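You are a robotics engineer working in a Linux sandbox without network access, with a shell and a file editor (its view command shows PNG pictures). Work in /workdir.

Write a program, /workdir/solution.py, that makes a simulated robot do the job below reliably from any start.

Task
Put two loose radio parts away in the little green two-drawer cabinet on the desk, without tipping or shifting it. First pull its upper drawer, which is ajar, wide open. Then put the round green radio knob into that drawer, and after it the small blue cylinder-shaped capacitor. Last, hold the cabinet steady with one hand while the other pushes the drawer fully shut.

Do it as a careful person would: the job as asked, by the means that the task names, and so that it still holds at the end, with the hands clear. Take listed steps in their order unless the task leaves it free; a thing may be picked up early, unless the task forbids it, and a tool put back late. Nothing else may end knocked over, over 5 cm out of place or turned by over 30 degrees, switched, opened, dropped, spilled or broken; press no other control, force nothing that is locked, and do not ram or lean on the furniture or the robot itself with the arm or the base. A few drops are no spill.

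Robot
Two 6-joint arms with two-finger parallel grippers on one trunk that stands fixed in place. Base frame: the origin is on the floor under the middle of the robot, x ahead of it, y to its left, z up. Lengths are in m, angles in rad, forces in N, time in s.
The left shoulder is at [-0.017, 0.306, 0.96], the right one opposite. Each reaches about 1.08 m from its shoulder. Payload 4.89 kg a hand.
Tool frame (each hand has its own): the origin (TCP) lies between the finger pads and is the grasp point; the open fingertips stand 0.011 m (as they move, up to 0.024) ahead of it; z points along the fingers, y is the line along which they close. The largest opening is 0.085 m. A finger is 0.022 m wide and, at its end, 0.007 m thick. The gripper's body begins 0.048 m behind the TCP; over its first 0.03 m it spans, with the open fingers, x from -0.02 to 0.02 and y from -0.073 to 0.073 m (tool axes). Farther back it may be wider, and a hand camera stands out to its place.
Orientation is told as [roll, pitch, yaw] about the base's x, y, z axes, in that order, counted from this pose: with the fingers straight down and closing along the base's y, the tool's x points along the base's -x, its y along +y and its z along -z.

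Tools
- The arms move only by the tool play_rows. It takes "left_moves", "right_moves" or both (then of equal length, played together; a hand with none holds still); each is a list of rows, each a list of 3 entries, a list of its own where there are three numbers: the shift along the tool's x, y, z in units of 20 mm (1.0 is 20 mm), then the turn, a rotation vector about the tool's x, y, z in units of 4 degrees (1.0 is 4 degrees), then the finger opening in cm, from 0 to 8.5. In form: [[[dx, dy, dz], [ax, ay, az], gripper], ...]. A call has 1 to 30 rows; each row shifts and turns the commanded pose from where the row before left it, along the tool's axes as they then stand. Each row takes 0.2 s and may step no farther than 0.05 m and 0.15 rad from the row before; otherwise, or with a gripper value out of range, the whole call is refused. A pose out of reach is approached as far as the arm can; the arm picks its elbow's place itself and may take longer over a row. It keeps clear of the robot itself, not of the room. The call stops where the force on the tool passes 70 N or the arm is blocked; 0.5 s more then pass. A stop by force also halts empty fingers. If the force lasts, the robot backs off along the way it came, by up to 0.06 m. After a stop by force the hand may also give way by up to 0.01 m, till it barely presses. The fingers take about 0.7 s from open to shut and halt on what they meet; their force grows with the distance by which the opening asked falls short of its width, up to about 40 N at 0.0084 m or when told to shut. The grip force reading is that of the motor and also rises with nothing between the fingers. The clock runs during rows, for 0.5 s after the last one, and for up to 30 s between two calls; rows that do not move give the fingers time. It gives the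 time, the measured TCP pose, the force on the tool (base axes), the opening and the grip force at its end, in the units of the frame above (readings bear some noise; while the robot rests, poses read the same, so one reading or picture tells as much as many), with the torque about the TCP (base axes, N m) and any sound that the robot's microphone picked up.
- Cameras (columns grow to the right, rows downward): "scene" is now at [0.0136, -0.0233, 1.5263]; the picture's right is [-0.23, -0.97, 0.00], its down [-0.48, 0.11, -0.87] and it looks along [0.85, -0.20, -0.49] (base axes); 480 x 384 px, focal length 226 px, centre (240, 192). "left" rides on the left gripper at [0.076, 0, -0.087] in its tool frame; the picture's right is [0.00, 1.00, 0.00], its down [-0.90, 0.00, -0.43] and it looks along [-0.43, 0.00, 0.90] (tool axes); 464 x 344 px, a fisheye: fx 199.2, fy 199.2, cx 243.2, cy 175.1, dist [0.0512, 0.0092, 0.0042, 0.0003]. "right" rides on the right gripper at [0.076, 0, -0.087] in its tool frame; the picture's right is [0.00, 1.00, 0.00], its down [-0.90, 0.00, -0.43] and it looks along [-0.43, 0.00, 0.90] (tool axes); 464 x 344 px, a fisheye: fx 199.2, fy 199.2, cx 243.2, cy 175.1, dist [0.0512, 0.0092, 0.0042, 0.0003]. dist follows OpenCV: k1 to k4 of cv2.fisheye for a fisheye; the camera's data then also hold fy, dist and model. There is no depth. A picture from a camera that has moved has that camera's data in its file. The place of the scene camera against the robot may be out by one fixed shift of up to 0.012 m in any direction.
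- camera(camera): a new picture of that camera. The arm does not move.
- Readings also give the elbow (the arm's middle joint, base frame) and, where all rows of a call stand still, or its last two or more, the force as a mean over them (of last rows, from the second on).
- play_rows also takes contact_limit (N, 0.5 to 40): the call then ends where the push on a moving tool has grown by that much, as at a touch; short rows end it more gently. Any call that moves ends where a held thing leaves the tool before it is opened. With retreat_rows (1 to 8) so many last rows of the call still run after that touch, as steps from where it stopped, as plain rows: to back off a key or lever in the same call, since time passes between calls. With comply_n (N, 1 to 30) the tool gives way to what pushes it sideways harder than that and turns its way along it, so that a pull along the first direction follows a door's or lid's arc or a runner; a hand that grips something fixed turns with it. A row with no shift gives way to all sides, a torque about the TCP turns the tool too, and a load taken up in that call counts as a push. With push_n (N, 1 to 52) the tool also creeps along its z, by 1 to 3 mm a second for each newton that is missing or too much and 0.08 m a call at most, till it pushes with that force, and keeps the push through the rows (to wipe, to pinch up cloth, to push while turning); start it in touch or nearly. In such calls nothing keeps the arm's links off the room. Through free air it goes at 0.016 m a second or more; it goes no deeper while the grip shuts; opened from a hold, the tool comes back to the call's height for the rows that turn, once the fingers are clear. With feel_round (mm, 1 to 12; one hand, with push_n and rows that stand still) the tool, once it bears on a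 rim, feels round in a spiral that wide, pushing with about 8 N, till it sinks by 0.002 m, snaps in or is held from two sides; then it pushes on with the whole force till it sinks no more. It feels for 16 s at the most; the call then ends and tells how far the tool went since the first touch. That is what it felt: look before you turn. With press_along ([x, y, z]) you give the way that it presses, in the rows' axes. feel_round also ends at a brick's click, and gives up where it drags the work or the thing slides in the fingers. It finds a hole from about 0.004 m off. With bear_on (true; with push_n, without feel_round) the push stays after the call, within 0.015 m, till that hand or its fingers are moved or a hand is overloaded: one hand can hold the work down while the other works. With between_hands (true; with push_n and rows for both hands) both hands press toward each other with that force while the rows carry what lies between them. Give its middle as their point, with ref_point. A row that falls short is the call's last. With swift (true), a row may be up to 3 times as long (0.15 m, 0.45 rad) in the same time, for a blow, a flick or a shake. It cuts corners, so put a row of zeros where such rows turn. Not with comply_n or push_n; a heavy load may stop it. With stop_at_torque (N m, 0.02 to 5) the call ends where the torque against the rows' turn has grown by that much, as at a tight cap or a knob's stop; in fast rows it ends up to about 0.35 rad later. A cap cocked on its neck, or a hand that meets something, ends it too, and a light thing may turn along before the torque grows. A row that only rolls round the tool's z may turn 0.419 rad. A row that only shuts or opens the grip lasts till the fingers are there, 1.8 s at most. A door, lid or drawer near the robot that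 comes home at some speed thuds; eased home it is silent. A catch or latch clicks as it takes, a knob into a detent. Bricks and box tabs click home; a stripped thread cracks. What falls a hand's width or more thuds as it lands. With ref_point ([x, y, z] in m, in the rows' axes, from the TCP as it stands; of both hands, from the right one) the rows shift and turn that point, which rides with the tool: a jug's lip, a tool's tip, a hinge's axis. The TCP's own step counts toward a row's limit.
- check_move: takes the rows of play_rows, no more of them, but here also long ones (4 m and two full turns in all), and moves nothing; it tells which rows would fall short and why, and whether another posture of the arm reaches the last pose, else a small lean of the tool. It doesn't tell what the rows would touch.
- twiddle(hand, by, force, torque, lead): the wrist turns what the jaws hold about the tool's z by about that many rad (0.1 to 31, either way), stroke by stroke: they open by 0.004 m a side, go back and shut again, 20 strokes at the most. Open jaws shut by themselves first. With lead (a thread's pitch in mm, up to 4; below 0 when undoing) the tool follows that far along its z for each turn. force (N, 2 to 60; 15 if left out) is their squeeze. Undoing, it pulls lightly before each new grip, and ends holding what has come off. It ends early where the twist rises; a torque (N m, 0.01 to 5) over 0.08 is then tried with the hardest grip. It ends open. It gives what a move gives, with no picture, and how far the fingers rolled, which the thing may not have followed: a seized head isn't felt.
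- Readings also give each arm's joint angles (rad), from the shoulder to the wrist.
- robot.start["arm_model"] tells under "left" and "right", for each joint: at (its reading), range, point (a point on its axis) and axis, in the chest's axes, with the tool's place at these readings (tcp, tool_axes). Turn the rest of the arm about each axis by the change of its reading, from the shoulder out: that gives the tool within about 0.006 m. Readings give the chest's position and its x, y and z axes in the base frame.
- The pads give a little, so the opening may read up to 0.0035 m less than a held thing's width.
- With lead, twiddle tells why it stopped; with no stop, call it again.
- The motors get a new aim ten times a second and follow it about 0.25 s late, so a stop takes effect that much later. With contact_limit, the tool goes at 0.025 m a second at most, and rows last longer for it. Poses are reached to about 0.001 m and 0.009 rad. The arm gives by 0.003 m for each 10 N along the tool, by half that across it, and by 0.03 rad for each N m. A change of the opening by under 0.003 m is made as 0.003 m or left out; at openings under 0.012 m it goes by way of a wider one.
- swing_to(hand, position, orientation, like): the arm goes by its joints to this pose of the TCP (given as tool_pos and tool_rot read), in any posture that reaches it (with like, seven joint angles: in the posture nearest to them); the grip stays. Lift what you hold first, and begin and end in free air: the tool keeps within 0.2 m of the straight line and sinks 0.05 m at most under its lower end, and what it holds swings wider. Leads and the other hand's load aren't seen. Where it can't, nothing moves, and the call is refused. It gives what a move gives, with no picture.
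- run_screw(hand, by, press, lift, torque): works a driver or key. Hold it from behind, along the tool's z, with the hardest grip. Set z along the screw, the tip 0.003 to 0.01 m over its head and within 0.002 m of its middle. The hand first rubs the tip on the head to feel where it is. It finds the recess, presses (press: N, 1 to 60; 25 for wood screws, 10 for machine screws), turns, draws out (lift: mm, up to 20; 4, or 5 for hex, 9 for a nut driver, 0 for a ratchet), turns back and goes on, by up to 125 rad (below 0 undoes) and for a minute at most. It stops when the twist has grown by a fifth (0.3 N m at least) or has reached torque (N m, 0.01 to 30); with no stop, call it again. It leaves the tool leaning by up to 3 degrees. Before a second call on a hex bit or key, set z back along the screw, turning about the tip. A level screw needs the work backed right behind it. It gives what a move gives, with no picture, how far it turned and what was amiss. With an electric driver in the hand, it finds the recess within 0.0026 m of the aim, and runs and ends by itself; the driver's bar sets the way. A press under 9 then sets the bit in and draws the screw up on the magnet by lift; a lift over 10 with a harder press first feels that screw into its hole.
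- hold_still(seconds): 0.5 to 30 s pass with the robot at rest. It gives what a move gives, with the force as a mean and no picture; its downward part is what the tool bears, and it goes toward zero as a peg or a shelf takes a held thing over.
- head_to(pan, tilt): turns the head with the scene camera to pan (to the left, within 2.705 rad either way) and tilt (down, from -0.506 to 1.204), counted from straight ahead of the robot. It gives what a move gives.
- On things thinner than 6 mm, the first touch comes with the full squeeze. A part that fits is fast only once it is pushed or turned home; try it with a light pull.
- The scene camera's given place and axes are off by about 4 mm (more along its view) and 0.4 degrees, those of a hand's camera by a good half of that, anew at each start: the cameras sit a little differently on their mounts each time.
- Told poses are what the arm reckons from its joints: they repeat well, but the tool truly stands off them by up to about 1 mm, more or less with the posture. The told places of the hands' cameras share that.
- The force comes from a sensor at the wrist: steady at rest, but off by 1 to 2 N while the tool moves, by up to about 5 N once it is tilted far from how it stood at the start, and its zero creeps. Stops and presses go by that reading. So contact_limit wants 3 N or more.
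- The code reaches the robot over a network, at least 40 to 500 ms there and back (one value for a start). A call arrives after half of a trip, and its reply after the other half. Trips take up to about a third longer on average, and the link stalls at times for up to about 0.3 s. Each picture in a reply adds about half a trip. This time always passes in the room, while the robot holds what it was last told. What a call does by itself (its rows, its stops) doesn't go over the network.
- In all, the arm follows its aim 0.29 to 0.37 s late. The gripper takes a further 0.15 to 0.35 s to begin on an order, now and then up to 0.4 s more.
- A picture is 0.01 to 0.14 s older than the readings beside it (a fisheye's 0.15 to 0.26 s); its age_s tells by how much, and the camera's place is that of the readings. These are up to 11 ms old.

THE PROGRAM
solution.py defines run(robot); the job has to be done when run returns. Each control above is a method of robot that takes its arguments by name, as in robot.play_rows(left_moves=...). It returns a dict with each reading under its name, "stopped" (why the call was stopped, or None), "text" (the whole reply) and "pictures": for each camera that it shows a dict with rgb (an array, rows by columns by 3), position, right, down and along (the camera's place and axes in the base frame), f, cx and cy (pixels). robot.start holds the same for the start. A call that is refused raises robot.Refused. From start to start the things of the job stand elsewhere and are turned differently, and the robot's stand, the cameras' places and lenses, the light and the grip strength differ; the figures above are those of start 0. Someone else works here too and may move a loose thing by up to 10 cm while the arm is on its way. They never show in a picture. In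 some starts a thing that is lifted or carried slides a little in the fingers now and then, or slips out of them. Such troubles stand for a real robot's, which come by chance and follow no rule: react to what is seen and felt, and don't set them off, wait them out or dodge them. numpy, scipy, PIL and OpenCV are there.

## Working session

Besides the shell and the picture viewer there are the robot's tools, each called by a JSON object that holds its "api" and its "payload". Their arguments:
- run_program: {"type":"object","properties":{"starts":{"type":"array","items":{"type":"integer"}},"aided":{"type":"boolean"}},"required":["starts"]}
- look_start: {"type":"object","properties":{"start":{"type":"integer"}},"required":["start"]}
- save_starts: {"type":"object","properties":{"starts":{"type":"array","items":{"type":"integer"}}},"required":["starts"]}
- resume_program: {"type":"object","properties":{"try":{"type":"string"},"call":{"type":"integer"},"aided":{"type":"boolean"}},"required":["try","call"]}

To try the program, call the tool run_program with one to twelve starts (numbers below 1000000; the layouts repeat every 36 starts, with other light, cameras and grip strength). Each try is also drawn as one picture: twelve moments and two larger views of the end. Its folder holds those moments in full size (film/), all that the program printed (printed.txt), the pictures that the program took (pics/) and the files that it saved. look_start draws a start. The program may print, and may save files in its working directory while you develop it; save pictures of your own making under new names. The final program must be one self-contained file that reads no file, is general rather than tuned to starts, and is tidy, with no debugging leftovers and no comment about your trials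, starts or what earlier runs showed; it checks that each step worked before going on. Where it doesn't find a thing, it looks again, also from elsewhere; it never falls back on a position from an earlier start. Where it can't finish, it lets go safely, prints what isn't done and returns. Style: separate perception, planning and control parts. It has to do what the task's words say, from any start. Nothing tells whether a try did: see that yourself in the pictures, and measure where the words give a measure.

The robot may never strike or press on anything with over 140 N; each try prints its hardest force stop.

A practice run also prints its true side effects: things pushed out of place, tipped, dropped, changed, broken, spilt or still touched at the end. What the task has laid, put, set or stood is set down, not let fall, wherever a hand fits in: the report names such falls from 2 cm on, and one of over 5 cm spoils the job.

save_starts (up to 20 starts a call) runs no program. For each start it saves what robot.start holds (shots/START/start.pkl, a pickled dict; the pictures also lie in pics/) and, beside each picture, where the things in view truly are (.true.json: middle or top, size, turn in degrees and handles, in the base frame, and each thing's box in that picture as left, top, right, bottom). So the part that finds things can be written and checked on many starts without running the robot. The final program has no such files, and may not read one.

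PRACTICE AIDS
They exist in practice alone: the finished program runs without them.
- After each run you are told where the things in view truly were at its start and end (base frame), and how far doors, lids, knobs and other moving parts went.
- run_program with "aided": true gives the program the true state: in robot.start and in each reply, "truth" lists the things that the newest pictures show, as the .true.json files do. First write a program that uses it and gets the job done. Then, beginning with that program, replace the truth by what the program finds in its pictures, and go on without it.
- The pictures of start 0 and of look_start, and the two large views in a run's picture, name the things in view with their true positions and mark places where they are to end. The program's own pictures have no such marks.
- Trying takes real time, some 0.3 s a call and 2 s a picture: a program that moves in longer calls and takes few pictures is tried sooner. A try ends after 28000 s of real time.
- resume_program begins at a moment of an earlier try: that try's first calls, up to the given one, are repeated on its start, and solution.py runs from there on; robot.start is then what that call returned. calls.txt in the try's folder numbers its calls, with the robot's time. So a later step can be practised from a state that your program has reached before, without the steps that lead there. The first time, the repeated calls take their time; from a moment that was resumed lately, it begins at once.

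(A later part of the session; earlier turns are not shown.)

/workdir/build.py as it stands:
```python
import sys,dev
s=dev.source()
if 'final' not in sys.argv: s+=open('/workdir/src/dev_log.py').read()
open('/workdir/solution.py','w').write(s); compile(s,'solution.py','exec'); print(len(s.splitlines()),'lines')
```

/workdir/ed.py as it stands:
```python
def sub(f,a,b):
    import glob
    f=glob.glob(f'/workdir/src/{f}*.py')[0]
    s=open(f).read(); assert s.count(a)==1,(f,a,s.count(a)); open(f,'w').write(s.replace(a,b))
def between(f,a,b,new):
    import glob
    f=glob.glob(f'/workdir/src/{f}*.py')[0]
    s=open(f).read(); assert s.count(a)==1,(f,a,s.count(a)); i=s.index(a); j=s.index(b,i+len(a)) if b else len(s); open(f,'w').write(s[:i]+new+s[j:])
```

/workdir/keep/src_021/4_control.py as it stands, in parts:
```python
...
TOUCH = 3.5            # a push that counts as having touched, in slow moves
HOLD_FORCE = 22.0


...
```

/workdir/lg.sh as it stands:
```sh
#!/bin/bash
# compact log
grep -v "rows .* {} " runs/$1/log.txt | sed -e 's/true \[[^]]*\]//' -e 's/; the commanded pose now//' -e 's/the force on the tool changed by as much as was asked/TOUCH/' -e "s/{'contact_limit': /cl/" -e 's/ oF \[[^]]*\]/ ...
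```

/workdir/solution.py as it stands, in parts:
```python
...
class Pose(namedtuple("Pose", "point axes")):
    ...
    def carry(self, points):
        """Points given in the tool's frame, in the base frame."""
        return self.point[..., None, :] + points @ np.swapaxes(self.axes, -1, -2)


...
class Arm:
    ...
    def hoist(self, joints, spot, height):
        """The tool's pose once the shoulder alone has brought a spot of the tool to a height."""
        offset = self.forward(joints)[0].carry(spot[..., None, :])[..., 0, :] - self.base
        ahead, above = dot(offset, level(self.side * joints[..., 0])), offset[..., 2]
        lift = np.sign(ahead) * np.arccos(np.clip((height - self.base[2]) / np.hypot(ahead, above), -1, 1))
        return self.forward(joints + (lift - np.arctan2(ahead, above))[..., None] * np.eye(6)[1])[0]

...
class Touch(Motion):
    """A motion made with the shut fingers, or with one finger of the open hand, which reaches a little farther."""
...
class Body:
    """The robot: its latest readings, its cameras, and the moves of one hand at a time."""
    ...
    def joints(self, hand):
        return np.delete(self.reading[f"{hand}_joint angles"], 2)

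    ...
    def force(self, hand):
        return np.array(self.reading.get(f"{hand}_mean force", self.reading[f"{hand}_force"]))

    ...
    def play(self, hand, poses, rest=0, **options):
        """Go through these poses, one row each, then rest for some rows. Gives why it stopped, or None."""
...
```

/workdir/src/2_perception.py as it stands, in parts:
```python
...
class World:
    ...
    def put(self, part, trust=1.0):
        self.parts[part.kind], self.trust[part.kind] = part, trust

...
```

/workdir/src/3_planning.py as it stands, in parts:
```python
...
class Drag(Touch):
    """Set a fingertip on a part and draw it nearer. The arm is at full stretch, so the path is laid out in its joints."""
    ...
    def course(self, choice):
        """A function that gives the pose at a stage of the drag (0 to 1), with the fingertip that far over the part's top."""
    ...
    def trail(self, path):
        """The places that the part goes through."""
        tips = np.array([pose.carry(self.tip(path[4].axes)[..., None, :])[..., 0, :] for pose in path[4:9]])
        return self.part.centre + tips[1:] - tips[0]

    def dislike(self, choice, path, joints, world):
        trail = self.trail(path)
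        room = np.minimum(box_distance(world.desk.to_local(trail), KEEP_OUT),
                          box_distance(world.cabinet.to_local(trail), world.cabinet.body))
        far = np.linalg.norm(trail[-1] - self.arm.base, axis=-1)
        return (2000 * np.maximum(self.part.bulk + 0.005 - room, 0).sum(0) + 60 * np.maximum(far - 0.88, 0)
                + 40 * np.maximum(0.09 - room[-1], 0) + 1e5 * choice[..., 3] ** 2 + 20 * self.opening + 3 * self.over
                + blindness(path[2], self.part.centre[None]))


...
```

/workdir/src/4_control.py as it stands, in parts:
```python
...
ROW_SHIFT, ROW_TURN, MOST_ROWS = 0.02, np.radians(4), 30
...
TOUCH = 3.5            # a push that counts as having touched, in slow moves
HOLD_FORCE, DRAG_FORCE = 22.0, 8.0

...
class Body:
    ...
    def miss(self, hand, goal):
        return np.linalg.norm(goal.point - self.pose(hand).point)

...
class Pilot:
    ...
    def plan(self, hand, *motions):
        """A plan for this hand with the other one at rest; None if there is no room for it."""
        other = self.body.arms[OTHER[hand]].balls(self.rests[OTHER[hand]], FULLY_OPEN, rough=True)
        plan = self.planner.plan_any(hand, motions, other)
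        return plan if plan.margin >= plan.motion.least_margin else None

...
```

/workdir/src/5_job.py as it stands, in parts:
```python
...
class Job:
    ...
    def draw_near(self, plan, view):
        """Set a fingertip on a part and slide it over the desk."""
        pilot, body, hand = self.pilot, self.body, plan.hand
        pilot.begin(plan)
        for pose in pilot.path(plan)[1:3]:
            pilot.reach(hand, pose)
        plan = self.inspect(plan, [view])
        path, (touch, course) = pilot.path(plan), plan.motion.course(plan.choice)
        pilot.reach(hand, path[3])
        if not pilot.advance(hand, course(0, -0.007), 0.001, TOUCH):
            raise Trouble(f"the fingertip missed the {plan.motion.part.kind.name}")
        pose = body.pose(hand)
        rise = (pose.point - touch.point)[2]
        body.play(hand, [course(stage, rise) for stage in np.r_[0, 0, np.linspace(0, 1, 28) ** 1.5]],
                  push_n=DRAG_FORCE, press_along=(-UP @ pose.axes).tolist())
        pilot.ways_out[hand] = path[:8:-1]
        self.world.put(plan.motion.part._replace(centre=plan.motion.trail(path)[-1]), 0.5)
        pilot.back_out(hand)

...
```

{"api": "run_program", "payload": {"starts": [27,12], "aided": true}}

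```text
start 27: the program ran to its end; ended at 467 s after 114 calls; force stops 0; side effects: none; picture: runs/025_start27/film.png
truly, at the start (base frame, m): upper card file drawer middle [0.704, -0.42, 0.869], slid to 0.025 (shut 0.0, open 0.116); radio knob middle [1.031, -0.211, 0.743], turned 5.0 degrees; inside of the upper card file drawer top [0.716, -0.415, 0.846], turned -69.0 degrees; capacitor middle [0.73, -0.15, 0.755], turned -90.0 degrees; card file middle [0.748, -0.403, 0.835], turned -69.0 degrees
truly, at the end (base frame, m): upper card file drawer middle [0.727, -0.411, 0.869], slid to 0.0 (shut 0.0, open 0.116); card file middle [0.748, -0.403, 0.835], turned -69.0 degrees
truly, parts that move: upper card file drawer slides from 0 (shut) to 116 (open) mm: 25 at the start, -0 to 111.1 on the way, 0 at the end; lower card file drawer slides from 0 (shut) to 116 (open) mm: 0 at the start, 0 to 0 on the way, 0 at the end; weather board reset key slides from 0 (shut) to 3 (open) mm: -0 at the start, -0 to -0 on the way, -0 at the end; desk light switch turns from 0 (shut) to 44 (open) degrees: 44 at the start, 44 to 44 on the way, 44 at the end; adding machine total key slides from 0 (shut) to 3 (open) mm: -0 at the start, -0 to -0 on the way, -0 at the end; adding machine minus key slides from 0 (shut) to 3 (open) mm: -0 at the start, -0 to -0 on the way, -0 at the end; adding machine plus key slides from 0 (shut) to 3 (open) mm: -0 at the start, -0 to -0 on the way, -0 at the end; adding machine three key slides from 0 (shut) to 3 (open) mm: -0 at the start, -0 to -0 on the way, -0 at the end
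Trying again: the fingertip missed the knob.
Done: both parts are in the drawer, and it is shut.
pictures 23 real 984 s

start 12: the program ran to its end; ended at 691 s after 221 calls; force stops 0; side effects: none; picture: runs/025_start12/film.png
truly, at the start (base frame, m): upper card file drawer middle [0.803, -0.418, 0.869], slid to 0.025 (shut 0.0, open 0.116); inside of the upper card file drawer top [0.816, -0.42, 0.846], turned -97.0 degrees; capacitor middle [0.73, -0.15, 0.755], turned -90.0 degrees; card file middle [0.85, -0.424, 0.835], turned -97.0 degrees
truly, at the end (base frame, m): upper card file drawer middle [0.828, -0.422, 0.869], slid to 0.0 (shut 0.0, open 0.116); inside of the upper card file drawer top [0.841, -0.423, 0.846], turned -97.0 degrees; card file middle [0.85, -0.424, 0.835], turned -97.0 degrees
truly, parts that move: upper card file drawer slides from 0 (shut) to 116 (open) mm: 25 at the start, -0 to 109.8 on the way, 0 at the end; weather board reset key slides from 0 (shut) to 3 (open) mm: -0 at the start, -0 to -0 on the way, -0 at the end; lower card file drawer slides from 0 (shut) to 116 (open) mm: 0 at the start, 0 to 0 on the way, 0 at the end; desk light switch turns from 0 (shut) to 44 (open) degrees: 44 at the start, 44 to 44 on the way, 44 at the end; desk window left casement turns from 0 (shut) to 104 (open) degrees: 0 at the start, 0 to 0 on the way, 0 at the end; adding machine minus key slides from 0 (shut) to 3 (open) mm: -0 at the start, -0 to -0 on the way, -0 at the end; adding machine plus key slides from 0 (shut) to 3 (open) mm: -0 at the start, -0 to -0 on the way, -0 at the end; adding machine total key slides from 0 (shut) to 3 (open) mm: -0 at the start, -0 to -0 on the way, -0 at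 the end
Trying again: the capacitor is not in the fingers.
Done: both parts are in the drawer, and it is shut.
pictures 32 real 1334 s
```

```bash
cd /workdir; grep -v "fit_cab 1\|swing \|plan left Grasp" runs/025_start27/log.txt | sed -e 's/true \[[^]]*\]//' -e 's/ oF \[[^]]*\]//' | cut -c1-260 | sed -n 18,95p
```

```text
  19.3 >> find knob (real 60)
  19.3 >> sight knob (real 60)
  19.3    plan right Look c0.3 m2.43 [-0.246  0.28  -0.131  0.364]
  19.3      rows right 23 {} [0.968, -0.2695, 0.9953] F [0.12, 1.45, 1.05] w 0.0852  
  47.8   picture 3 right
  47.8    put 0.90 knob [ 1.0278 -0.2118  0.7435] up err [-3.2 -0.8  0.5] tilt 0
  47.8    plan right Grasp c15.2 m0.08 [ 0.736 -0.072 -0.222 -0.008 -0.005  0.997  0.216]
  47.8    plan right Grasp c10.6 m0.27 [ 0.808 -0.024 -0.219 -0.008 -0.02   0.997  0.218]
  47.8    plan right Drag c4.0 m0.59 [-0.833  1.024  1.728  0.002  0.585  0.133  0.839  0.062]
  47.8    plan right Drag c4.6 m0.74 [ 0.377  0.144 -1.742  0.001  0.904 -0.093  0.119 -0.49 ]
  47.8    plan right Drag c4.8 m0.79 [-0.005  1.011  0.785  0.     0.92   0.071  0.125  0.622]
  47.8    plan right Drag c5.7 m0.92 [-0.003  1.085  1.398  0.001  0.95   0.007  0.122  0.601]
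  47.8 >> draw_near (real 185)
  47.8      rows right 23 {} [0.918, -0.1604, 1.0055] F [-1.49, 3.69, 0.82] w 0.0   J [0.319, 0.922, 0.0, 1.11, 2.927, 2.276, -1.18] knob [1.031, -0.211, 0.743]
  83.2      rows right 8 {'contact_limit': 6.0} [0.9711, -0.1781, 0.9018] F [-1.36, 3.28, 0.28] w 0.0   J [0.283, 1.161, 0.0, 0.892, 2.908, 2.272, -1.189] knob [1.031, -0.211, 0.743]
  89.1      rows right 7 {'contact_limit': 6.0} [0.9981, -0.1959, 0.8211] F [-1.17, 2.8, 0.42] w 0.0   J [0.26, 1.351, 0.0, 0.703, 2.883, 2.286, -1.182] knob [1.031, -0.211, 0.743]
  93.6 >> inspect (real 251)
  93.6   picture 4 right
  93.6    fit_part 2 0.82 knob [ 1.0292 -0.2101  0.7435] up err [-1.8  0.9  0.5] tilt 0
  93.6    put 1.00 knob [ 1.0292 -0.2101  0.7435] up err [-1.8  0.9  0.5] tilt 0
  93.6    adapt right Drag c4.3 m0.55 [-0.821  1.024  1.706  0.002  0.585  0.138  0.85   0.059]
  93.6      rows right 4 {'contact_limit': 6.0} [1.0059, -0.2048, 0.7881] F [-1.37, 3.2, 0.34] w 0.0   J [0.244, 1.415, 0.0, 0.651, 2.899, 2.262, -1.176] knob [1.031, -0.211, 0.743]
  97.3      rows right 26 {'contact_limit': 3.5} [1.0061, -0.2074, 0.7646] F [-1.44, 2.97, 0.13] w 0.0   J [0.244, 1.457, 0.0, 0.614, 2.885, 2.271, -1.155] knob [0.977, -0.295, 0.743]
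 103.2 !! draw_near the fingertip missed the knob
 103.2      rows right 2 {} [1.0058, -0.205, 0.7879] F [-0.6, 3.0, 0.7] w 0.0  
 104.3      rows right 3 {} [0.9986, -0.1961, 0.8211] F [-0.9, 3.7, -0.2] w 0.0  
 105.6      rows right 8 {} [0.9707, -0.1773, 0.9014] F [-0.9, 3.6, 0.0] w 0.0  
 107.9      rows right 10 {} [0.9179, -0.16, 1.0061] F [-0.8, 3.1, 1.1] w 0.0  
 110.5    plan right Grasp c22.4 m-0.14 [ 1.156 -0.193 -0.192 -0.    -0.002  1.     0.219]
 110.5    plan right Grasp c14.6 m0.12 [-2.547 -0.038  0.244  0.008  0.02   0.999  0.22 ]
 110.5 >> find knob (real 307)
 110.5 >> sight knob (real 307)
 110.5    plan right Look c0.3 m2.41 [-0.266  0.284 -0.125  0.364]
 110.5      rows right 24 {} [0.9675, -0.2695, 0.9948] F [0.05, 1.75, 0.87] w 0.0852  
 140.2   picture 5 right
 140.2    put 0.93 knob [ 0.9749 -0.2939  0.7435] up err [-2.1  1.1  0.5] tilt 0
 140.2 >> sight knob (real 350)
 140.2    plan right Look c0.2 m3.13 [ 0.262 -0.001 -0.177  0.342]
 140.2      rows right 11 {} [0.9274, -0.3065, 0.9839] F [0.41, 0.59, 0.01] w 0.0852  
 143.6   picture 6 right
 143.6    put 0.93 knob [ 0.9738 -0.2943  0.7435] up err [-3.2  0.7  0.5] tilt 0
 143.6    put 0.89 capacitor [ 0.7274 -0.1486  0.749 ] up err [-2.6  1.4 -6. ] tilt 0
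 143.6    plan right Grasp c3.2 m0.91 [-0.189  0.2   -0.048  0.     0.001  1.     0.22 ]
 143.6    plan right Grasp c5.1 m0.84 [-2.805 -0.174  0.162  0.006  0.001  0.645  0.137]
 143.6    plan right Grasp c3.1 m0.92 [-0.117  0.198 -0.064  0.     0.001  0.977  0.199]
 143.6    plan right Grasp c0.0 m2.99 [ 0.753  0.     0.056 -0.     0.     1.     0.05 ]
 143.6 >> pull_drawer (real 378)
 143.6    plan left Hold c0.3 m2.14 [ 0.258  0.809 -0.003 -0.016 -0.014  0.693]
 143.6    plan right Pull c0.3 m1.41 [ 1.57   0.165 -0.086 -0.     0.181  0.007  0.35 ]
 143.6    plan right Hold c0.0 m5.96 [ 1.654 -0.004  0.008 -0.025 -0.     0.395]
 143.6    plan left Pull c0.6 m1.46 [ 1.575  0.223 -0.534 -0.022  0.181  0.007  0.464]
 143.6    plan right Pull c0.4 m1.41 [-1.577 -0.218 -0.201  0.     0.18   0.007  0.994]
 143.6    plan left Hold c0.3 m2.22 [ 0.245  0.811  0.011 -0.016 -0.017  0.477]
 143.6 >> ready_pair (real 385)
 143.6      rows right 23 {} [0.4391, -0.502, 1.1836] F [1.09, -0.4, 0.14] w 0.0852  
 177.6      rows left 30 {} [0.7516, -0.355, 0.9919] F [1.1, -1.15, -1.82] w 0.0  
 184.3      rows right 23 {} [0.6208, -0.4585, 0.9998] F [-0.19, 1.61, 0.74] w 0.0452  
 189.6 >> confirm_cabinet (real 451)
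 189.6   picture 7 right
 189.6 >> hold_cabinet (real 452)
 189.6      rows left 4 {'contact_limit': 6.0} [0.7588, -0.3645, 0.9628] F [1.2, -1.32, -1.81] w 0.0  
 192.2      rows left 14 {'contact_limit': 3.5} [0.7582, -0.3654, 0.9555] F [2.0, -0.9, -1.2] w 0.0 stopped in row 12 (left hand): the force on the tool changed by as much as was asked; the commanded pose now l 
 195.1      rows left 10 {'push_n': 22.0, 'bear_on': True} [0.7579, -0.3649, 0.9553] F [1.73, -1.37, 17.91] w 0.0  
 197.8 >> confirm_cabinet (real 468)
 197.8   picture 8 right
 197.8      rows right 4 {'contact_limit': 6.0} [0.6237, -0.4536, 0.979] F [-0.34, 1.16, 0.85] w 0.0452  
 200.8      rows right 5 {'contact_limit': 6.0} [0.63, -0.44, 0.9328] F [0.07, 0.67, 0.76] w 0.0452  
 203.8      rows right 30 {'contact_limit': 22} [0.5476, -0.4711, 0.9325] F [3.8, 1.9, 2.6] w 0.046  
 210.5      rows right 4 {'contact_limit': 22} [0.5416, -0.4733, 0.9328] F [3.3, 2.48, 1.74] w 0.046  
 212.0      rows right 1 {} [0.5481, -0.4706, 0.931] F [0.0, 0.4, 0.8] w 0.0452  
 212.9      rows right 6 {} [0.5394, -0.489, 1.0003] F [-0.3, 0.9, 0.6] w 0.0452  
 214.8      rows left 1 {} [0.7583, -0.3655, 0.9555] F [1.3, -3.8, 11.9] w 0.0  
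 215.7      rows left 4 {} [0.7527, -0.3542, 0.983] F [0.6, -1.6, -2.1] w 0.0  
 217.2 >> measure_cabinet (real 508)
 217.2    plan right Look c0.0 m5.30 [ 0.729 -0.002  0.243  0.28 ]
 217.2      rows left 30 {} [0.4719, -0.0438, 1.1577] F [-0.19, -0.68, -0.1] w 0.0848  
 224.2      rows right 18 {} [0.7333, -0.3863, 1.1129] F [1.01, -1.03, -0.61] w 0.0852  
 229.4   picture 9 right
```

```bash
cd /workdir && grep -v "fit_cab 1\|swing \|plan left Grasp" runs/025_start12/log.txt | sed -e 's/true \[[^]]*\]//' -e 's/ oF \[[^]]*\]//' | cut -c1-260 | sed -n 22,75p
```

```text
  32.2   picture 3 right
  32.2    put 0.87 knob [ 1.0624 -0.1763  0.7435] up err [-3.6 -3.3  0.5] tilt 0
  32.2    plan right Grasp c83.7 m-2.22 [-0.069 -0.146 -0.902  0.     0.002  0.522  0.183]
  32.2    plan right Grasp c77.8 m-2.03 [ 2.865 -0.009  0.96  -0.001 -0.02   0.767  0.193]
  32.2    plan right Drag c21.8 m-0.02 [-0.447  1.047  1.672  0.006  0.848  0.06   0.701 -0.265]
  32.2    plan right Drag c37.0 m-0.54 [-0.424  1.129  1.104  0.005  0.989  0.056  0.9    0.021]
  32.2    plan right Drag c6.7 m0.58 [ 0.144  1.191 -2.606  0.003  0.759 -0.013  0.05   0.923]
  32.2    plan right Drag c8.3 m0.71 [0.071 1.261 1.33  0.    0.693 0.006 0.134 0.914]
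  32.2 >> draw_near (real 141)
  32.2      rows right 25 {} [0.4854, -0.5004, 1.3371] F [0.37, -0.11, 0.05] w 0.0852   J [-0.501, -0.199, 0.0, 1.299, 1.302, 1.571, -0.002] knob [1.066, -0.173, 0.743]
 107.8      rows right 21 {} [0.9317, -0.2354, 1.0113] F [0.32, -0.98, -0.87] w 0.0   J [-2.786, -1.321, 0.0, 0.225, 4.314, 1.585, -0.541] knob [1.066, -0.173, 0.743]
 113.5      rows right 9 {'contact_limit': 6.0} [0.9967, -0.2067, 0.9051] F [0.41, -0.78, -0.79] w 0.0   J [-2.782, -1.429, 0.0, 0.112, 3.957, 1.59, -0.539] knob [1.066, -0.173, 0.743]
 119.9      rows right 7 {'contact_limit': 6.0} [1.0295, -0.1914, 0.8242] F [0.75, -1.0, -1.24] w 0.0   J [-2.779, -1.55, 0.0, 0.11, 3.725, 1.583, -0.545] knob [1.066, -0.173, 0.743]
 124.7 >> inspect (real 278)
 124.7   picture 4 right
 124.7    fit_part 2 0.91 knob [ 1.0644 -0.1744  0.7435] up err [-1.6 -1.4  0.5] tilt 0
 124.7    put 1.00 knob [ 1.0644 -0.1744  0.7435] up err [-1.6 -1.4  0.5] tilt 0
 124.7    adapt right Drag c6.9 m0.55 [ 0.161  1.206 -2.56   0.003  0.767 -0.01   0.055  0.93 ]
 124.7      rows right 4 {'contact_limit': 6.0} [1.0425, -0.1829, 0.7892] F [0.72, -1.43, -1.47] w 0.0   J [-2.782, -1.607, 0.0, 0.105, 3.592, 1.613, -0.6] knob [1.066, -0.173, 0.743]
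 129.0      rows right 3 {'contact_limit': 6.0} [1.0414, -0.1836, 0.789] F [0.66, -1.38, -1.37] w 0.0   J [-2.78, -1.62, 0.0, 0.136, 3.615, 1.604, -0.59] knob [1.066, -0.173, 0.743]
 130.5      rows right 26 {'contact_limit': 3.5} [1.0428, -0.1822, 0.773] F [1.1, -1.6, 0.3] w 0.0 stopped in row 19 (right hand): the force on the tool changed by as much as was asked; the commanded pose now   J [-2.779, -1.651, 0.0, 0.154, 3.587, 1.602, -0.5
 135.1      rows right 30 {'push_n': 8.0} [0.866, -0.2589, 0.7644] F [0.2, -0.7, -0.1] w 0.0   J [-2.791, -1.627, 0.0, 0.288, 4.527, 1.607, -0.6] knob [1.013, -0.195, 0.743]
 142.0    put 0.50 knob [ 0.8694 -0.257   0.7435] up err [-143.6  -62.     0.5] tilt 0
 142.0      rows right 3 {} [0.8717, -0.2561, 0.7944] F [0.6, -0.4, -0.3] w 0.0   J [-2.789, -1.529, 0.0, 0.159, 4.484, 1.6, -0.59] knob [1.013, -0.195, 0.743]
 143.5      rows right 3 {} [0.8779, -0.2537, 0.829] F [-0.1, -0.7, -0.5] w 0.0   J [-2.791, -1.487, 0.0, 0.159, 4.482, 1.607, -0.6] knob [1.013, -0.195, 0.743]
 145.4      rows right 7 {} [0.8857, -0.2512, 0.9098] F [0.0, -0.4, -0.5] w 0.0   J [-2.791, -1.384, 0.0, 0.148, 4.48, 1.606, -0.592] knob [1.013, -0.195, 0.743]
 147.7      rows right 9 {} [0.8854, -0.2512, 1.0127] F [0.1, -0.9, -0.5] w 0.0   J [-2.789, -1.293, 0.0, 0.216, 4.508, 1.602, -0.593] knob [1.013, -0.195, 0.743]
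 150.4 >> find knob (real 324)
 150.4 >> sight knob (real 324)
 150.4    plan right Look c0.2 m3.43 [-0.032  0.    -0.176  0.342]
 150.4      rows right 20 {} [0.8161, -0.2111, 1.4935] F [1.51, -1.95, -2.63] w 0.0  
 193.9      rows right 22 {} [0.8206, -0.2553, 0.9833] F [0.11, -0.14, 0.2] w 0.0852  
 199.3   picture 5 right
 199.3    put 0.79 knob [ 1.0102 -0.1956  0.7435] up err [-2.8 -0.6  0.5] tilt 0
 199.3    put 0.93 capacitor [ 0.7265 -0.1536  0.749 ] up err [-3.5 -3.6 -6. ] tilt 0
 199.3 >> sight knob (real 408)
 199.3    plan right Look c0.3 m2.24 [-0.12   0.3   -0.118  0.366]
 199.3      rows right 9 {} [0.9575, -0.2676, 0.9964] F [-0.45, -0.34, -0.02] w 0.0852  
 202.7   picture 6 right
 202.7    put 0.91 knob [ 1.0101 -0.1979  0.7435] up err [-2.9 -2.9  0.5] tilt 0
 202.7    plan right Grasp c16.1 m0.07 [-0.16  -0.2   -0.915 -0.008  0.     0.732  0.12 ]
 202.7    plan right Grasp c14.9 m0.15 [-0.221 -0.2   -0.917 -0.008  0.012  0.831  0.156]
 202.7    plan right Drag c0.3 m1.49 [-0.689  0.892  1.573  0.001  0.818  0.04   0.687 -0.752]
 202.7 >> draw_near (real 441)
 202.7      rows right 22 {} [0.7862, -0.2192, 1.0135] F [0.85, -0.56, -0.59] w 0.0   J [0.248, 0.55, 0.0, 1.396, 2.295, 2.077, -1.1] knob [1.013, -0.195, 0.743]
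 235.9      rows right 11 {'contact_limit': 6.0} [0.9063, -0.2038, 0.9069] F [1.12, -1.01, -0.67] w 0.0   J [0.23, 0.904, 0.0, 1.155, 2.588, 2.077, -1.11] knob [1.013, -0.195, 0.743]
 243.7      rows right 8 {'contact_limit': 6.0} [0.9674, -0.199, 0.8243] F [1.29, -0.72, -0.98] w 0.0   J [0.22, 1.154, 0.0, 0.963, 2.787, 2.075, -1.115] knob [1.013, -0.195, 0.743]
 249.1 >> inspect (real 504)
 249.1   picture 7 right
 249.1    fit_part 2 0.85 knob [ 1.0095 -0.1952  0.7435] up err [-3.5 -0.2  0.5] tilt 0
 249.1    put 1.00 knob [ 1.0095 -0.1952  0.7435] up err [-3.5 -0.2  0.5] tilt 0
 249.1    adapt right Drag c0.3 m1.58 [-0.677  0.904  1.573  0.     0.837  0.045  0.702 -0.756]
 249.1      rows right 4 {'contact_limit': 6.0} [0.9845, -0.1973, 0.7888] F [1.45, -1.12, -0.91] w 0.0   J [0.22, 1.262, 0.0, 0.887, 2.901, 2.079, -1.117] knob [1.013, -0.195, 0.743]
 253.4      rows right 26 {'contact_limit': 3.5} [0.9901, -0.1981, 0.7694] F [1.6, -1.1, -0.4] w 0.0 stopped in row 24 (right hand): the force on the tool changed by as much as was asked; the commanded pose now   J [0.216, 1.312, 0.0, 0.85, 2.937, 2.077, -1.11
```

```bash
cd /workdir && grep -v "fit_cab 1\|swing \|plan left Grasp" runs/025_start12/log.txt | sed -e 's/true \[[^]]*\]//' -e 's/ oF \[[^]]*\]//' | cut -c1-230 | sed -n 76,100p; ./lg.sh 025_start12 | grep -n -A32 "pick_up" | sed -n 36,110p
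```

```text
 258.9      rows right 30 {'push_n': 8.0} [0.6929, -0.233, 0.7706] F [1.4, -0.1, -0.8] w 0.0   J [0.262, 0.785, 0.0, 1.536, 2.194, 2.073, -1.121] knob [0.923, -0.2, 0.743]
 265.8    put 0.50 knob [ 0.6843 -0.2367  0.7435] up err [-238.7  -36.7    0.5] tilt 0
 265.8      rows right 3 {} [0.6925, -0.2341, 0.7945] F [1.2, -0.4, -0.5] w 0.0   J [0.26, 0.74, 0.0, 1.552, 2.19, 2.075, -1.121] knob [0.923, -0.2, 0.743]
 267.2      rows right 3 {} [0.7007, -0.2314, 0.829] F [1.3, -0.2, -0.7] w 0.0   J [0.262, 0.689, 0.0, 1.548, 2.189, 2.077, -1.126] knob [0.923, -0.2, 0.743]
 268.7      rows right 7 {} [0.7109, -0.2289, 0.9097] F [1.2, -0.7, -0.6] w 0.0   J [0.26, 0.569, 0.0, 1.55, 2.189, 2.073, -1.127] knob [0.923, -0.2, 0.743]
 271.0      rows right 9 {} [0.7093, -0.2284, 1.0133] F [1.1, -0.9, -0.9] w 0.0   J [0.264, 0.414, 0.0, 1.555, 2.196, 2.079, -1.121] knob [0.923, -0.2, 0.743]
 273.8 >> find knob (real 549)
 273.8 >> sight knob (real 549)
 273.8    plan right Look c0.2 m4.26 [ 0.089  0.    -0.175  0.342]
 273.8      rows right 18 {} [0.6365, -0.2406, 0.9839] F [0.41, -0.24, 0.15] w 0.0852  
 278.5   picture 8 right
 278.5    put 0.63 knob [ 0.921  -0.2008  0.7435] up err [-2.  -0.8  0.5] tilt 0
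 278.5    put 0.82 capacitor [ 0.7274 -0.151   0.749 ] up err [-2.6 -1.  -6. ] tilt 0
 278.5 >> sight knob (real 558)
 278.5    plan right Look c0.2 m2.21 [ 0.656  0.002 -0.227  0.345]
 278.5      rows right 12 {} [0.8715, -0.2393, 0.9822] F [-0.01, -0.31, -0.02] w 0.0852  
 282.6   picture 9 right
 282.6    put 0.91 knob [ 0.9203 -0.2031  0.7435] up err [-2.7 -3.1  0.5] tilt 0
 282.6    put 0.94 capacitor [ 0.7276 -0.1533  0.749 ] up err [-2.4 -3.3 -6. ] tilt 0
 282.6    plan right Grasp c0.6 m1.42 [-0.744 -0.    -0.569 -0.     0.     0.996  0.109]
 282.6    plan right Grasp c0.6 m1.50 [-0.698  0.    -0.563  0.     0.     0.739  0.164]
 282.6    plan right Grasp c0.1 m2.38 [ 2.023  0.     0.104 -0.     0.     0.999  0.056]
 282.6 >> pull_drawer (real 572)
 282.6    plan left Hold c0.8 m1.74 [-3.036 -0.936 -0.652  0.053 -0.033  0.711]
 282.6    plan right Pull c0.3 m1.43 [ 1.574  0.173 -0.057 -0.     0.18   0.007  0.495]
243- 511.7 >> inspect (real 1000)
244- 511.7   picture 21 right
245- 511.7    fit_part 2 0.69 capacitor [ 0.729  -0.151   0.7573] up err [-1.  -1.   2.3] tilt 0
246- 511.7    put 1.00 capacitor [ 0.729  -0.151   0.7573] up err [-1.  -1.   2.3] tilt 0
247- 511.7    adapt right Grasp c0.0 m2.53 [ 1.601 -0.     0.031  0.     0.     0.987  0.063]
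248- 511.7      rows right 3 cl6.0} [0.729, -0.1498, 0.8134] F [0.27, -0.12, 0.0] w 0.0544  
249- 514.3      rows right 14 cl6.0} [0.7292, -0.1503, 0.7787] F [0.36, 0.01, 0.61] w 0.0544  
250- 529.5      rows right 5 cl12.0} [0.7261, -0.1495, 0.9911] F [0.0, -0.3, -0.4] w 0.0  
251: 532.3 !! pick_up the capacitor is not in the fingers
252- 532.3 >> find capacitor (real 1037)
253- 532.3    plan right Look c0.0 m7.43 [-0.405 -0.073 -0.172  0.28 ]
254- 538.2   picture 22 right
255- 538.2    put 0.83 capacitor [ 0.7225 -0.1497  0.749 ] up err [-3.5 -0.7 -6. ] tilt 0
256- 538.2 >> sight capacitor (real 1047)
257- 538.2    plan right Look c0.2 m3.63 [ 0.223 -0.    -0.173  0.336]
258- 542.2   picture 23 right
259- 542.2    put 0.81 capacitor [ 0.7233 -0.1509  0.749 ] up err [-2.7 -1.9 -6. ] tilt 0
260- 542.2    plan right Grasp c0.1 m2.37 [ 1.059 -0.     0.067  0.    -0.     1.     0.081]
261- 542.2    plan left Grasp c0.0 m3.15 [ 1.985  0.     0.095 -0.     0.     0.997  0.051]
262- 542.2    plan right SetDown c0.4 m1.34 [-2.333 -0.209  0.167  0.131  0.018  0.077]
263: 542.2 >> pick_up (real 1057)
264- 549.7      rows right 10 cl6.0} [0.7264, -0.1459, 0.8505] F [0.53, -0.04, 0.27] w 0.0536  
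265- 556.6      rows right 4 cl6.0} [0.725, -0.1475, 0.8202] F [0.3, 0.18, 0.28] w 0.0536  
266- 559.2 >> inspect (real 1082)
267- 559.2   picture 24 right
268- 559.2    fit_part 2 0.69 capacitor [ 0.7273 -0.1488  0.755 ] up err [1.3 0.2 0. ] tilt 0
269- 559.2    put 1.00 capacitor [ 0.7273 -0.1488  0.755 ] up err [1.3 0.2 0. ] tilt 0
270- 559.2    adapt right Grasp c0.0 m2.48 [ 1.11  -0.     0.03  -0.    -0.     0.991  0.077]
271- 559.2      rows right 3 cl6.0} [0.7277, -0.1476, 0.811] F [0.26, -0.34, 0.19] w 0.054  
272- 561.9      rows right 14 cl6.0} [0.7274, -0.1483, 0.7755] F [0.16, 0.09, 0.37] w 0.054  
273- 576.2    plan right SetDown c0.3 m1.54 [ 2.337 -0.071 -0.193  0.132  0.012  0.734]
274- 583.0 >> confirm_cabinet (real 1128)
275- 583.0   picture 25 right
276- 583.0    fit_cab 1 0.82 err [-0.1 -1.9  0.3  1.2] 
277- 583.0 >> set_down (real 1129)
278- 583.0      rows right 3 cl6.0} [0.711, -0.4001, 0.9973] F [0.5, -0.16, -0.15] w 0.0168  
279- 584.9      rows right 29 cl6.0} [0.7163, -0.4143, 0.8927] F [0.57, 0.13, 0.1] w 0.0168  
280- 591.6      rows right 30 cl3.5} [0.716, -0.4153, 0.8829] F [0.6, -0.4, 1.0] w 0.0168 stopped in row 16 (right hand): TOUCH  
281- 603.8 >> sight capacitor (real 1173)
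282- 603.8    plan right Look c0.0 m7.28 [-0.184  0.002 -0.19   0.28 ]
283- 607.3   picture 26 right
284- 607.3    plan right Look c0.1 m5.50 [-1.415 -0.202 -0.145  0.28 ]
285- 612.2   picture 27 right
286- 612.2    put 0.85 capacitor [ 0.721  -0.4224  0.86  ] up err [ 2.   1.6 -1. ] tilt 0
287- 612.2 >> push_drawer (real 1188)
288- 612.2    plan left Hold c0.7 m1.70 [-1.488 -0.914  0.729  0.052 -0.032  0.738]
289- 612.2    plan right Push c0.2 m1.40 [-3.113 -0.004 -0.544 -0.     0.172]
290- 612.2    plan right Hold c0.0 m4.24 [-2.967  0.     0.     0.025 -0.     0.005]
291- 612.2    plan left Push c0.5 m1.40 [ 0.348  0.837  0.491 -0.002  0.172]
292- 612.2    plan left Push c1.1 m1.01 [ 2.341  0.028 -0.911 -0.011  0.171]
293- 612.2    plan right Hold c0.0 m2.08 [-0.735 -0.     0.003  0.016  0.003  0.661]
294- 612.2 >> ready_pair (real 1194)
295- 635.5 >> confirm_cabinet (real 1230)
```

View /workdir/runs/025_start12/film.png

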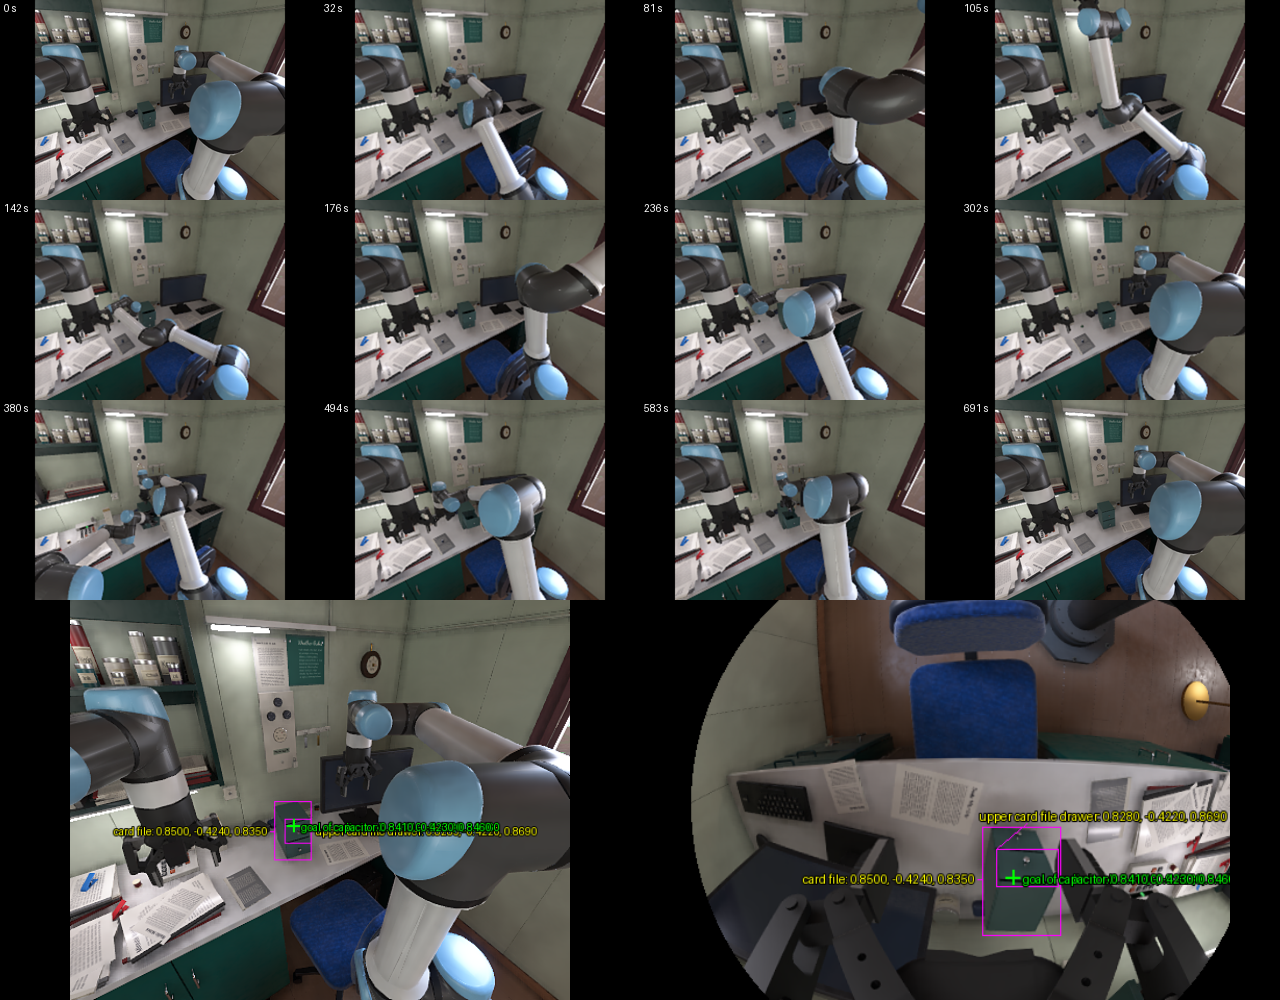

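```bash
cd /workdir && grep -n "push_n" runs/025_start12/calls.txt | head -3 | cut -c1-200; sed -n 44,52p runs/025_start12/calls.txt | cut -c1-160; cat > exp_drag.py <<'E'
np.set_printoptions(precision=4, suppress=True, linewidth=200)
def run(robot):
    b = Body(robot); b.orders["right"] = 0.0; a = b.arms["right"]
    j, pose = b.joints("right"), b.pose("right")
    tip = Touch(0.0).tip(pose.axes); top = pose.carry(tip[None])[0][2]
    change = np.array([-0.01, 0, 0.055, 0.93, 0, 0])
    def show(x):
        k = next((t["centre"] for t in b.reading.get("truth", []) if t["name"] == "radio knob" and t["centre"][2] < 0.8), None)
        p = b.pose("right"); t = p.carry(np.array([tip, Touch(0.0).tip(p.axes)]))
        print(x, "tip", t[0], t[1], "knob", k, "F", b.force("right"), b.joints("right")[1], (b.reading["stopped"] or "")[:40])
    show("start")
    PRE = 0.0025
    b.play("right", [a.hoist(j, tip, top - PRE)], rest=2); show("pre")
    for s in np.linspace(0, 1, 41)[1:].reshape(10, 4):
        b.play("right", [a.hoist(j + x * change, tip, top - PRE) for x in s], contact_limit=20); show(s[-1].round(2))
E
cat src/[1-4]_*.py exp_drag.py > solution.py
```

```text
44 130.5 s play_rows
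45 135.1 s play_rows
46 142.0 s play_rows
47 143.5 s play_rows
48 145.4 s play_rows
49 147.7 s play_rows
50 150.4 s play_rows
51 156.2 s play_rows
52 157.6 s swing_to
```

{"api": "resume_program", "payload": {"try": "025_start12", "call": 45, "aided": true}}

```text
start 12: the program ran to its end; ended at 155 s after 11 calls; force stops 0; side effects: none; picture: runs/026_start12/film.png
truly, at the start (base frame, m): upper card file drawer middle [0.803, -0.418, 0.869], slid to 0.025 (shut 0.0, open 0.116); inside of the upper card file drawer top [0.816, -0.42, 0.846], turned -97.0 degrees; capacitor middle [0.73, -0.15, 0.755], turned -90.0 degrees; card file middle [0.85, -0.424, 0.835], turned -97.0 degrees
truly, at the end (base frame, m): upper card file drawer middle [0.803, -0.418, 0.869], slid to 0.025 (shut 0.0, open 0.116); radio knob middle [0.932, -0.231, 0.743], turned 72.0 degrees; capacitor middle [0.73, -0.15, 0.755], turned -90.0 degrees; card file middle [0.85, -0.424, 0.835], turned -97.0 degrees; lower card file drawer middle [0.828, -0.421, 0.771], slid to 0.0 (shut 0.0, open 0.116); booklet middle [0.722, -0.15, 0.738], turned -82.0 degrees; paperweight middle [1.05, -0.33, 0.757], turned -70.0 degrees; cardboard box middle [1.05, -0.11, 0.81], turned -90.0 degrees; glasses case middle [1.06, -0.45, 0.753], turned -85.0 degrees; adding machine middle [1.008, 0.08, 0.783], turned -90.0 degrees; booklet middle [0.743, 0.106, 0.748], turned 6.0 degrees; radio notes middle [0.739, 0.107, 0.76], its own corners [[0.746, -0.021, 0.759], [0.862, 0.07, 0.76], [0.733, 0.235, 0.76], [0.617, 0.144, 0.76]], 100% lying open; booklet middle [0.739, 0.107, 0.756], turned 12.0 degrees; storage tin middle [1.05, -0.605, 0.77], turned -90.0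 degrees; booklet middle [0.744, 0.116, 0.74], turned 3.0 degrees; letter middle [0.69, -0.616, 0.735], its own corners [[0.591, -0.698, 0.735], [0.734, -0.736, 0.735], [0.788, -0.533, 0.736], [0.645, -0.495, 0.735]], 100% lying open
truly, parts that move: upper card file drawer slides from 0 (shut) to 116 (open) mm: 25 at the start, 25 to 25 on the way, 25 at the end; weather board reset key slides from 0 (shut) to 3 (open) mm: -0 at the start, -0 to -0 on the way, -0 at the end; lower card file drawer slides from 0 (shut) to 116 (open) mm: 0 at the start, 0 to 0 on the way, 0 at the end; desk window left casement turns from 0 (shut) to 104 (open) degrees: 0 at the start, 0 to 0 on the way, 0 at the end; adding machine clear key slides from 0 (shut) to 3 (open) mm: -0 at the start, -0 to -0 on the way, -0 at the end
start tip [ 1.0594 -0.1758  0.7521] [ 1.0594 -0.1758  0.7521] knob None F [ 1.1 -1.6  0.3] -1.651 stopped in row 19 (right hand): the forc
pre tip [ 1.0594 -0.176   0.752 ] [ 1.0594 -0.176   0.752 ] knob None F [ 0.32 -1.15  2.49] -1.644 
0.1 tip [ 1.045  -0.1819  0.7518] [ 1.045  -0.1819  0.7518] knob None F [-1.2 -1.   7.8] -1.656 
0.2 tip [ 1.0305 -0.1895  0.7519] [ 1.0307 -0.1894  0.7518] knob None F [2.8 0.5 8.2] -1.63 
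0.3 tip [ 1.0124 -0.1963  0.7516] [ 1.0126 -0.1962  0.7516] knob None F [ 4.5  0.1 11.8] -1.599 
0.4 tip [ 0.9949 -0.2044  0.7515] [ 0.9952 -0.2043  0.7515] knob None F [ 4.   1.9 15.9] -1.597 
0.5 tip [ 0.9742 -0.213   0.7513] [ 0.9746 -0.2128  0.7512] knob None F [ 4.5  0.6 18. ] -1.587 
0.6 tip [ 0.9658 -0.2166  0.752 ] [ 0.9662 -0.2165  0.7519] knob None F [-0.3 -1.3  1.2] -1.569 stopped in row 4 (right hand): the force
0.7 tip [ 0.9337 -0.2299  0.7518] [ 0.9342 -0.2297  0.7517] knob None F [2.9 0.6 8.3] -1.588 
0.8 tip [ 0.9089 -0.2411  0.7462] [ 0.9094 -0.2409  0.746 ] knob None F [ 0.  -0.4 -0.4] -1.578 
0.9 tip [ 0.8861 -0.2493  0.7505] [ 0.8867 -0.2491  0.7503] knob None F [ 0.2 -0.7 -0.1] -1.571 
1.0 tip [ 0.8622 -0.2596  0.7488] [ 0.8629 -0.2593  0.7484] knob None F [ 0.4 -0.6 -0.4] -1.559
```

```bash
cd /workdir && python - <<'E'
from ed import *
between(5,'''        pose = body.pose(hand)
        rise = ''','''        self.world.put(plan.motion.part._replace''','''        rise, stages = (body.pose(hand).point - touch.point)[2] - DRAG_DEPTH, np.linspace(0, 1, MOST_ROWS)
        body.play(hand, [course(stage, rise) for stage in stages], contact_limit=25)
        reached = min(stages, key=lambda stage: body.miss(hand, course(stage, rise)))
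        pilot.ways_out[hand] = [course(reached, height) for height in Drag.RISES[::-1]]
''')
sub(4,"HOLD_FORCE, DRAG_FORCE = 22.0, 8.0","HOLD_FORCE = 22.0\nDRAG_DEPTH = 0.0045    # how far a dragging fingertip is sent past its first touch; the arm's give makes the force")
sub(3,'''        far = np.linalg.norm(trail[-1] - self.arm.base, axis=-1)
        return (2000 * np.maximum(self.part.bulk + 0.005 - room, 0).sum(0) + 60 * np.maximum(far - 0.88, 0)
''','''        far, length = (np.linalg.norm(trail[-1] - point, axis=-1) for point in (self.arm.base, self.part.centre))
        return (2000 * np.maximum(self.part.bulk + 0.005 - room, 0).sum(0) + 60 * np.maximum(far - 0.89, 0) + 8 * length
''')
E
python build.py
```

```text
2062 lines
```

{"api": "run_program", "payload": {"starts": [11,22,31,33], "aided": true}}

```text
start 11: the program ran to its end; ended at 471 s after 161 calls; force stops 0; side effects: none; picture: runs/027_start11/film.png
truly, at the start (base frame, m): upper card file drawer middle [0.659, -0.387, 0.869], slid to 0.025 (shut 0.0, open 0.116); inside of the upper card file drawer top [0.668, -0.378, 0.846], turned -48.0 degrees; capacitor middle [0.73, -0.15, 0.755], turned -90.0 degrees; card file middle [0.694, -0.355, 0.835], turned -48.0 degrees
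truly, at the end (base frame, m): upper card file drawer middle [0.594, -0.444, 0.869], slid to 0.1117 (shut 0.0, open 0.116); radio knob middle [0.598, -0.413, 0.855], turned 103.0 degrees; inside of the upper card file drawer top [0.604, -0.436, 0.846], turned -48.0 degrees; capacitor middle [0.714, -0.165, 0.749], turned -45.0 degrees; card file middle [0.694, -0.355, 0.835], turned -48.0 degrees
truly, parts that move: upper card file drawer slides from 0 (shut) to 116 (open) mm: 25 at the start, 25 to 111.7 on the way, 111.7 at the end; lower card file drawer slides from 0 (shut) to 116 (open) mm: 0 at the start, 0 to 0 on the way, 0 at the end; desk light switch turns from 0 (shut) to 44 (open) degrees: 44 at the start, 44 to 44 on the way, 44 at the end; adding machine minus key slides from 0 (shut) to 3 (open) mm: -0 at the start, -0 to -0 on the way, -0 at the end; adding machine plus key slides from 0 (shut) to 3 (open) mm: -0 at the start, -0 to -0 on the way, -0 at the end; adding machine total key slides from 0 (shut) to 3 (open) mm: -0 at the start, -0 to -0 on the way, -0 at the end; adding machine nine key slides from 0 (shut) to 3 (open) mm: -0 at the start, -0 to -0 on the way, -0 at the end; adding machine six key slides from 0 (shut) to 3 (open) mm: -0 at the start, -0 to -0 on the way, -0 at the end
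Trying again: the capacitor is not in the fingers.
Trying again: the capacitor has to be taken another way.
Trying again: the capacitor has to be taken another way.
Not done: put the capacitor in, shut the drawer.
pictures 21 real 859 s

start 22: the program ran to its end; ended at 448 s after 216 calls; force stops 0; side effects: none; picture: runs/027_start22/film.png
truly, at the start (base frame, m): upper card file drawer middle [0.745, -0.393, 0.869], slid to 0.025 (shut 0.0, open 0.116); inside of the upper card file drawer top [0.757, -0.389, 0.846], turned -72.0 degrees; capacitor middle [0.73, -0.15, 0.755], turned -90.0 degrees; card file middle [0.79, -0.379, 0.835], turned -72.0 degrees
truly, at the end (base frame, m): upper card file drawer middle [0.745, -0.393, 0.869], slid to 0.025 (shut 0.0, open 0.116); inside of the upper card file drawer top [0.757, -0.389, 0.846], turned -72.0 degrees; capacitor middle [0.73, -0.15, 0.755], turned -90.0 degrees; card file middle [0.79, -0.379, 0.835], turned -72.0 degrees
truly, parts that move: upper card file drawer slides from 0 (shut) to 116 (open) mm: 25 at the start, 25 to 25 on the way, 25 at the end; lower card file drawer slides from 0 (shut) to 116 (open) mm: 0 at the start, 0 to 0 on the way, 0 at the end; desk light switch turns from 0 (shut) to 44 (open) degrees: 44 at the start, 44 to 44 on the way, 44 at the end; adding machine total key slides from 0 (shut) to 3 (open) mm: -0 at the start, -0 to -0 on the way, -0 at the end; adding machine minus key slides from 0 (shut) to 3 (open) mm: -0 at the start, -0 to -0 on the way, -0 at the end; adding machine plus key slides from 0 (shut) to 3 (open) mm: -0 at the start, -0 to -0 on the way, -0 at the end; adding machine six key slides from 0 (shut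) to 3 (open) mm: -0 at the start, -0 to -0 on the way, -0 at the end; adding machine three key slides from 0 (shut) to 3 (open) mm: -0 at the start, -0 to -0 on the way, -0 at the end
Trying again: the knob is no longer where it was.
Trying again: the knob is no longer where it was.
Trying again: the knob is no longer where it was.
Not done: open the drawer, put the knob in, put the capacitor in, shut the drawer.
pictures 11 real 873 s

start 31: the program ran to its end; ended at 448 s after 149 calls; force stops 0; side effects: none; picture: runs/027_start31/film.png
truly, at the start (base frame, m): upper card file drawer middle [0.846, -0.369, 0.869], slid to 0.025 (shut 0.0, open 0.116); radio knob middle [1.04, -0.214, 0.743], turned -22.0 degrees; capacitor middle [0.73, -0.15, 0.755], turned -90.0 degrees; card file middle [0.799, -0.371, 0.835], turned 93.0 degrees
truly, at the end (base frame, m): 
truly, parts that move: upper card file drawer slides from 0 (shut) to 116 (open) mm: 25 at the start, 25 to 112.3 on the way, 112.3 at the end; desk light switch turns from 0 (shut) to 44 (open) degrees: 44 at the start, 44 to 44 on the way, 44 at the end; lower card file drawer slides from 0 (shut) to 116 (open) mm: 0 at the start, 0 to 0 on the way, 0 at the end; adding machine total key slides from 0 (shut) to 3 (open) mm: -0 at the start, -0 to -0 on the way, -0 at the end; adding machine minus key slides from 0 (shut) to 3 (open) mm: -0 at the start, -0 to -0 on the way, -0 at the end; adding machine plus key slides from 0 (shut) to 3 (open) mm: -0 at the start, -0 to -0 on the way, -0 at the end; adding machine six key slides from 0 (shut) to 3 (open) mm: -0 at the start, -0 to -0 on the way, -0 at the end; adding machine three key slides from 0 (shut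) to 3 (open) mm: -0 at the start, -0 to -0 on the way, -0 at the end
Trying again: the knob is not in the fingers.
Trying again: the knob is not in the fingers.
Trying again: the knob is not in the fingers.
Not done: put the knob in, put the capacitor in, shut the drawer.
pictures 18 real 874 s

start 33: the program ran to its end; ended at 553 s after 135 calls; force stops 0; side effects: none; picture: runs/027_start33/film.png
truly, at the start (base frame, m): upper card file drawer middle [0.876, -0.357, 0.869], slid to 0.025 (shut 0.0, open 0.116); capacitor middle [0.78, -0.15, 0.755], turned -90.0 degrees; card file middle [0.839, -0.386, 0.835], turned 128.0 degrees
truly, at the end (base frame, m): capacitor middle [0.851, -0.385, 0.861], turned -63.0 degrees; card file middle [0.838, -0.385, 0.835], turned 128.0 degrees
truly, parts that move: upper card file drawer slides from 0 (shut) to 116 (open) mm: 25 at the start, -0 to 109.9 on the way, 0 at the end; desk light switch turns from 0 (shut) to 44 (open) degrees: 44 at the start, 44 to 44 on the way, 44 at the end; weather board reset key slides from 0 (shut) to 3 (open) mm: -0 at the start, -0 to -0 on the way, -0 at the end; lower card file drawer slides from 0 (shut) to 116 (open) mm: 0 at the start, 0 to 0 on the way, 0 at the end; adding machine total key slides from 0 (shut) to 3 (open) mm: -0 at the start, -0 to -0 on the way, -0 at the end; adding machine minus key slides from 0 (shut) to 3 (open) mm: -0 at the start, -0 to -0 on the way, -0 at the end; adding machine three key slides from 0 (shut) to 3 (open) mm: -0 at the start, -0 to -0 on the way, -0 at the end; adding machine clear key slides from 0 (shut) to 3 (open) mm: -0 at the start, -0 to -0 on the way, -0 at the end
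Done: both parts are in the drawer, and it is shut.
pictures 26 real 1120 s
```

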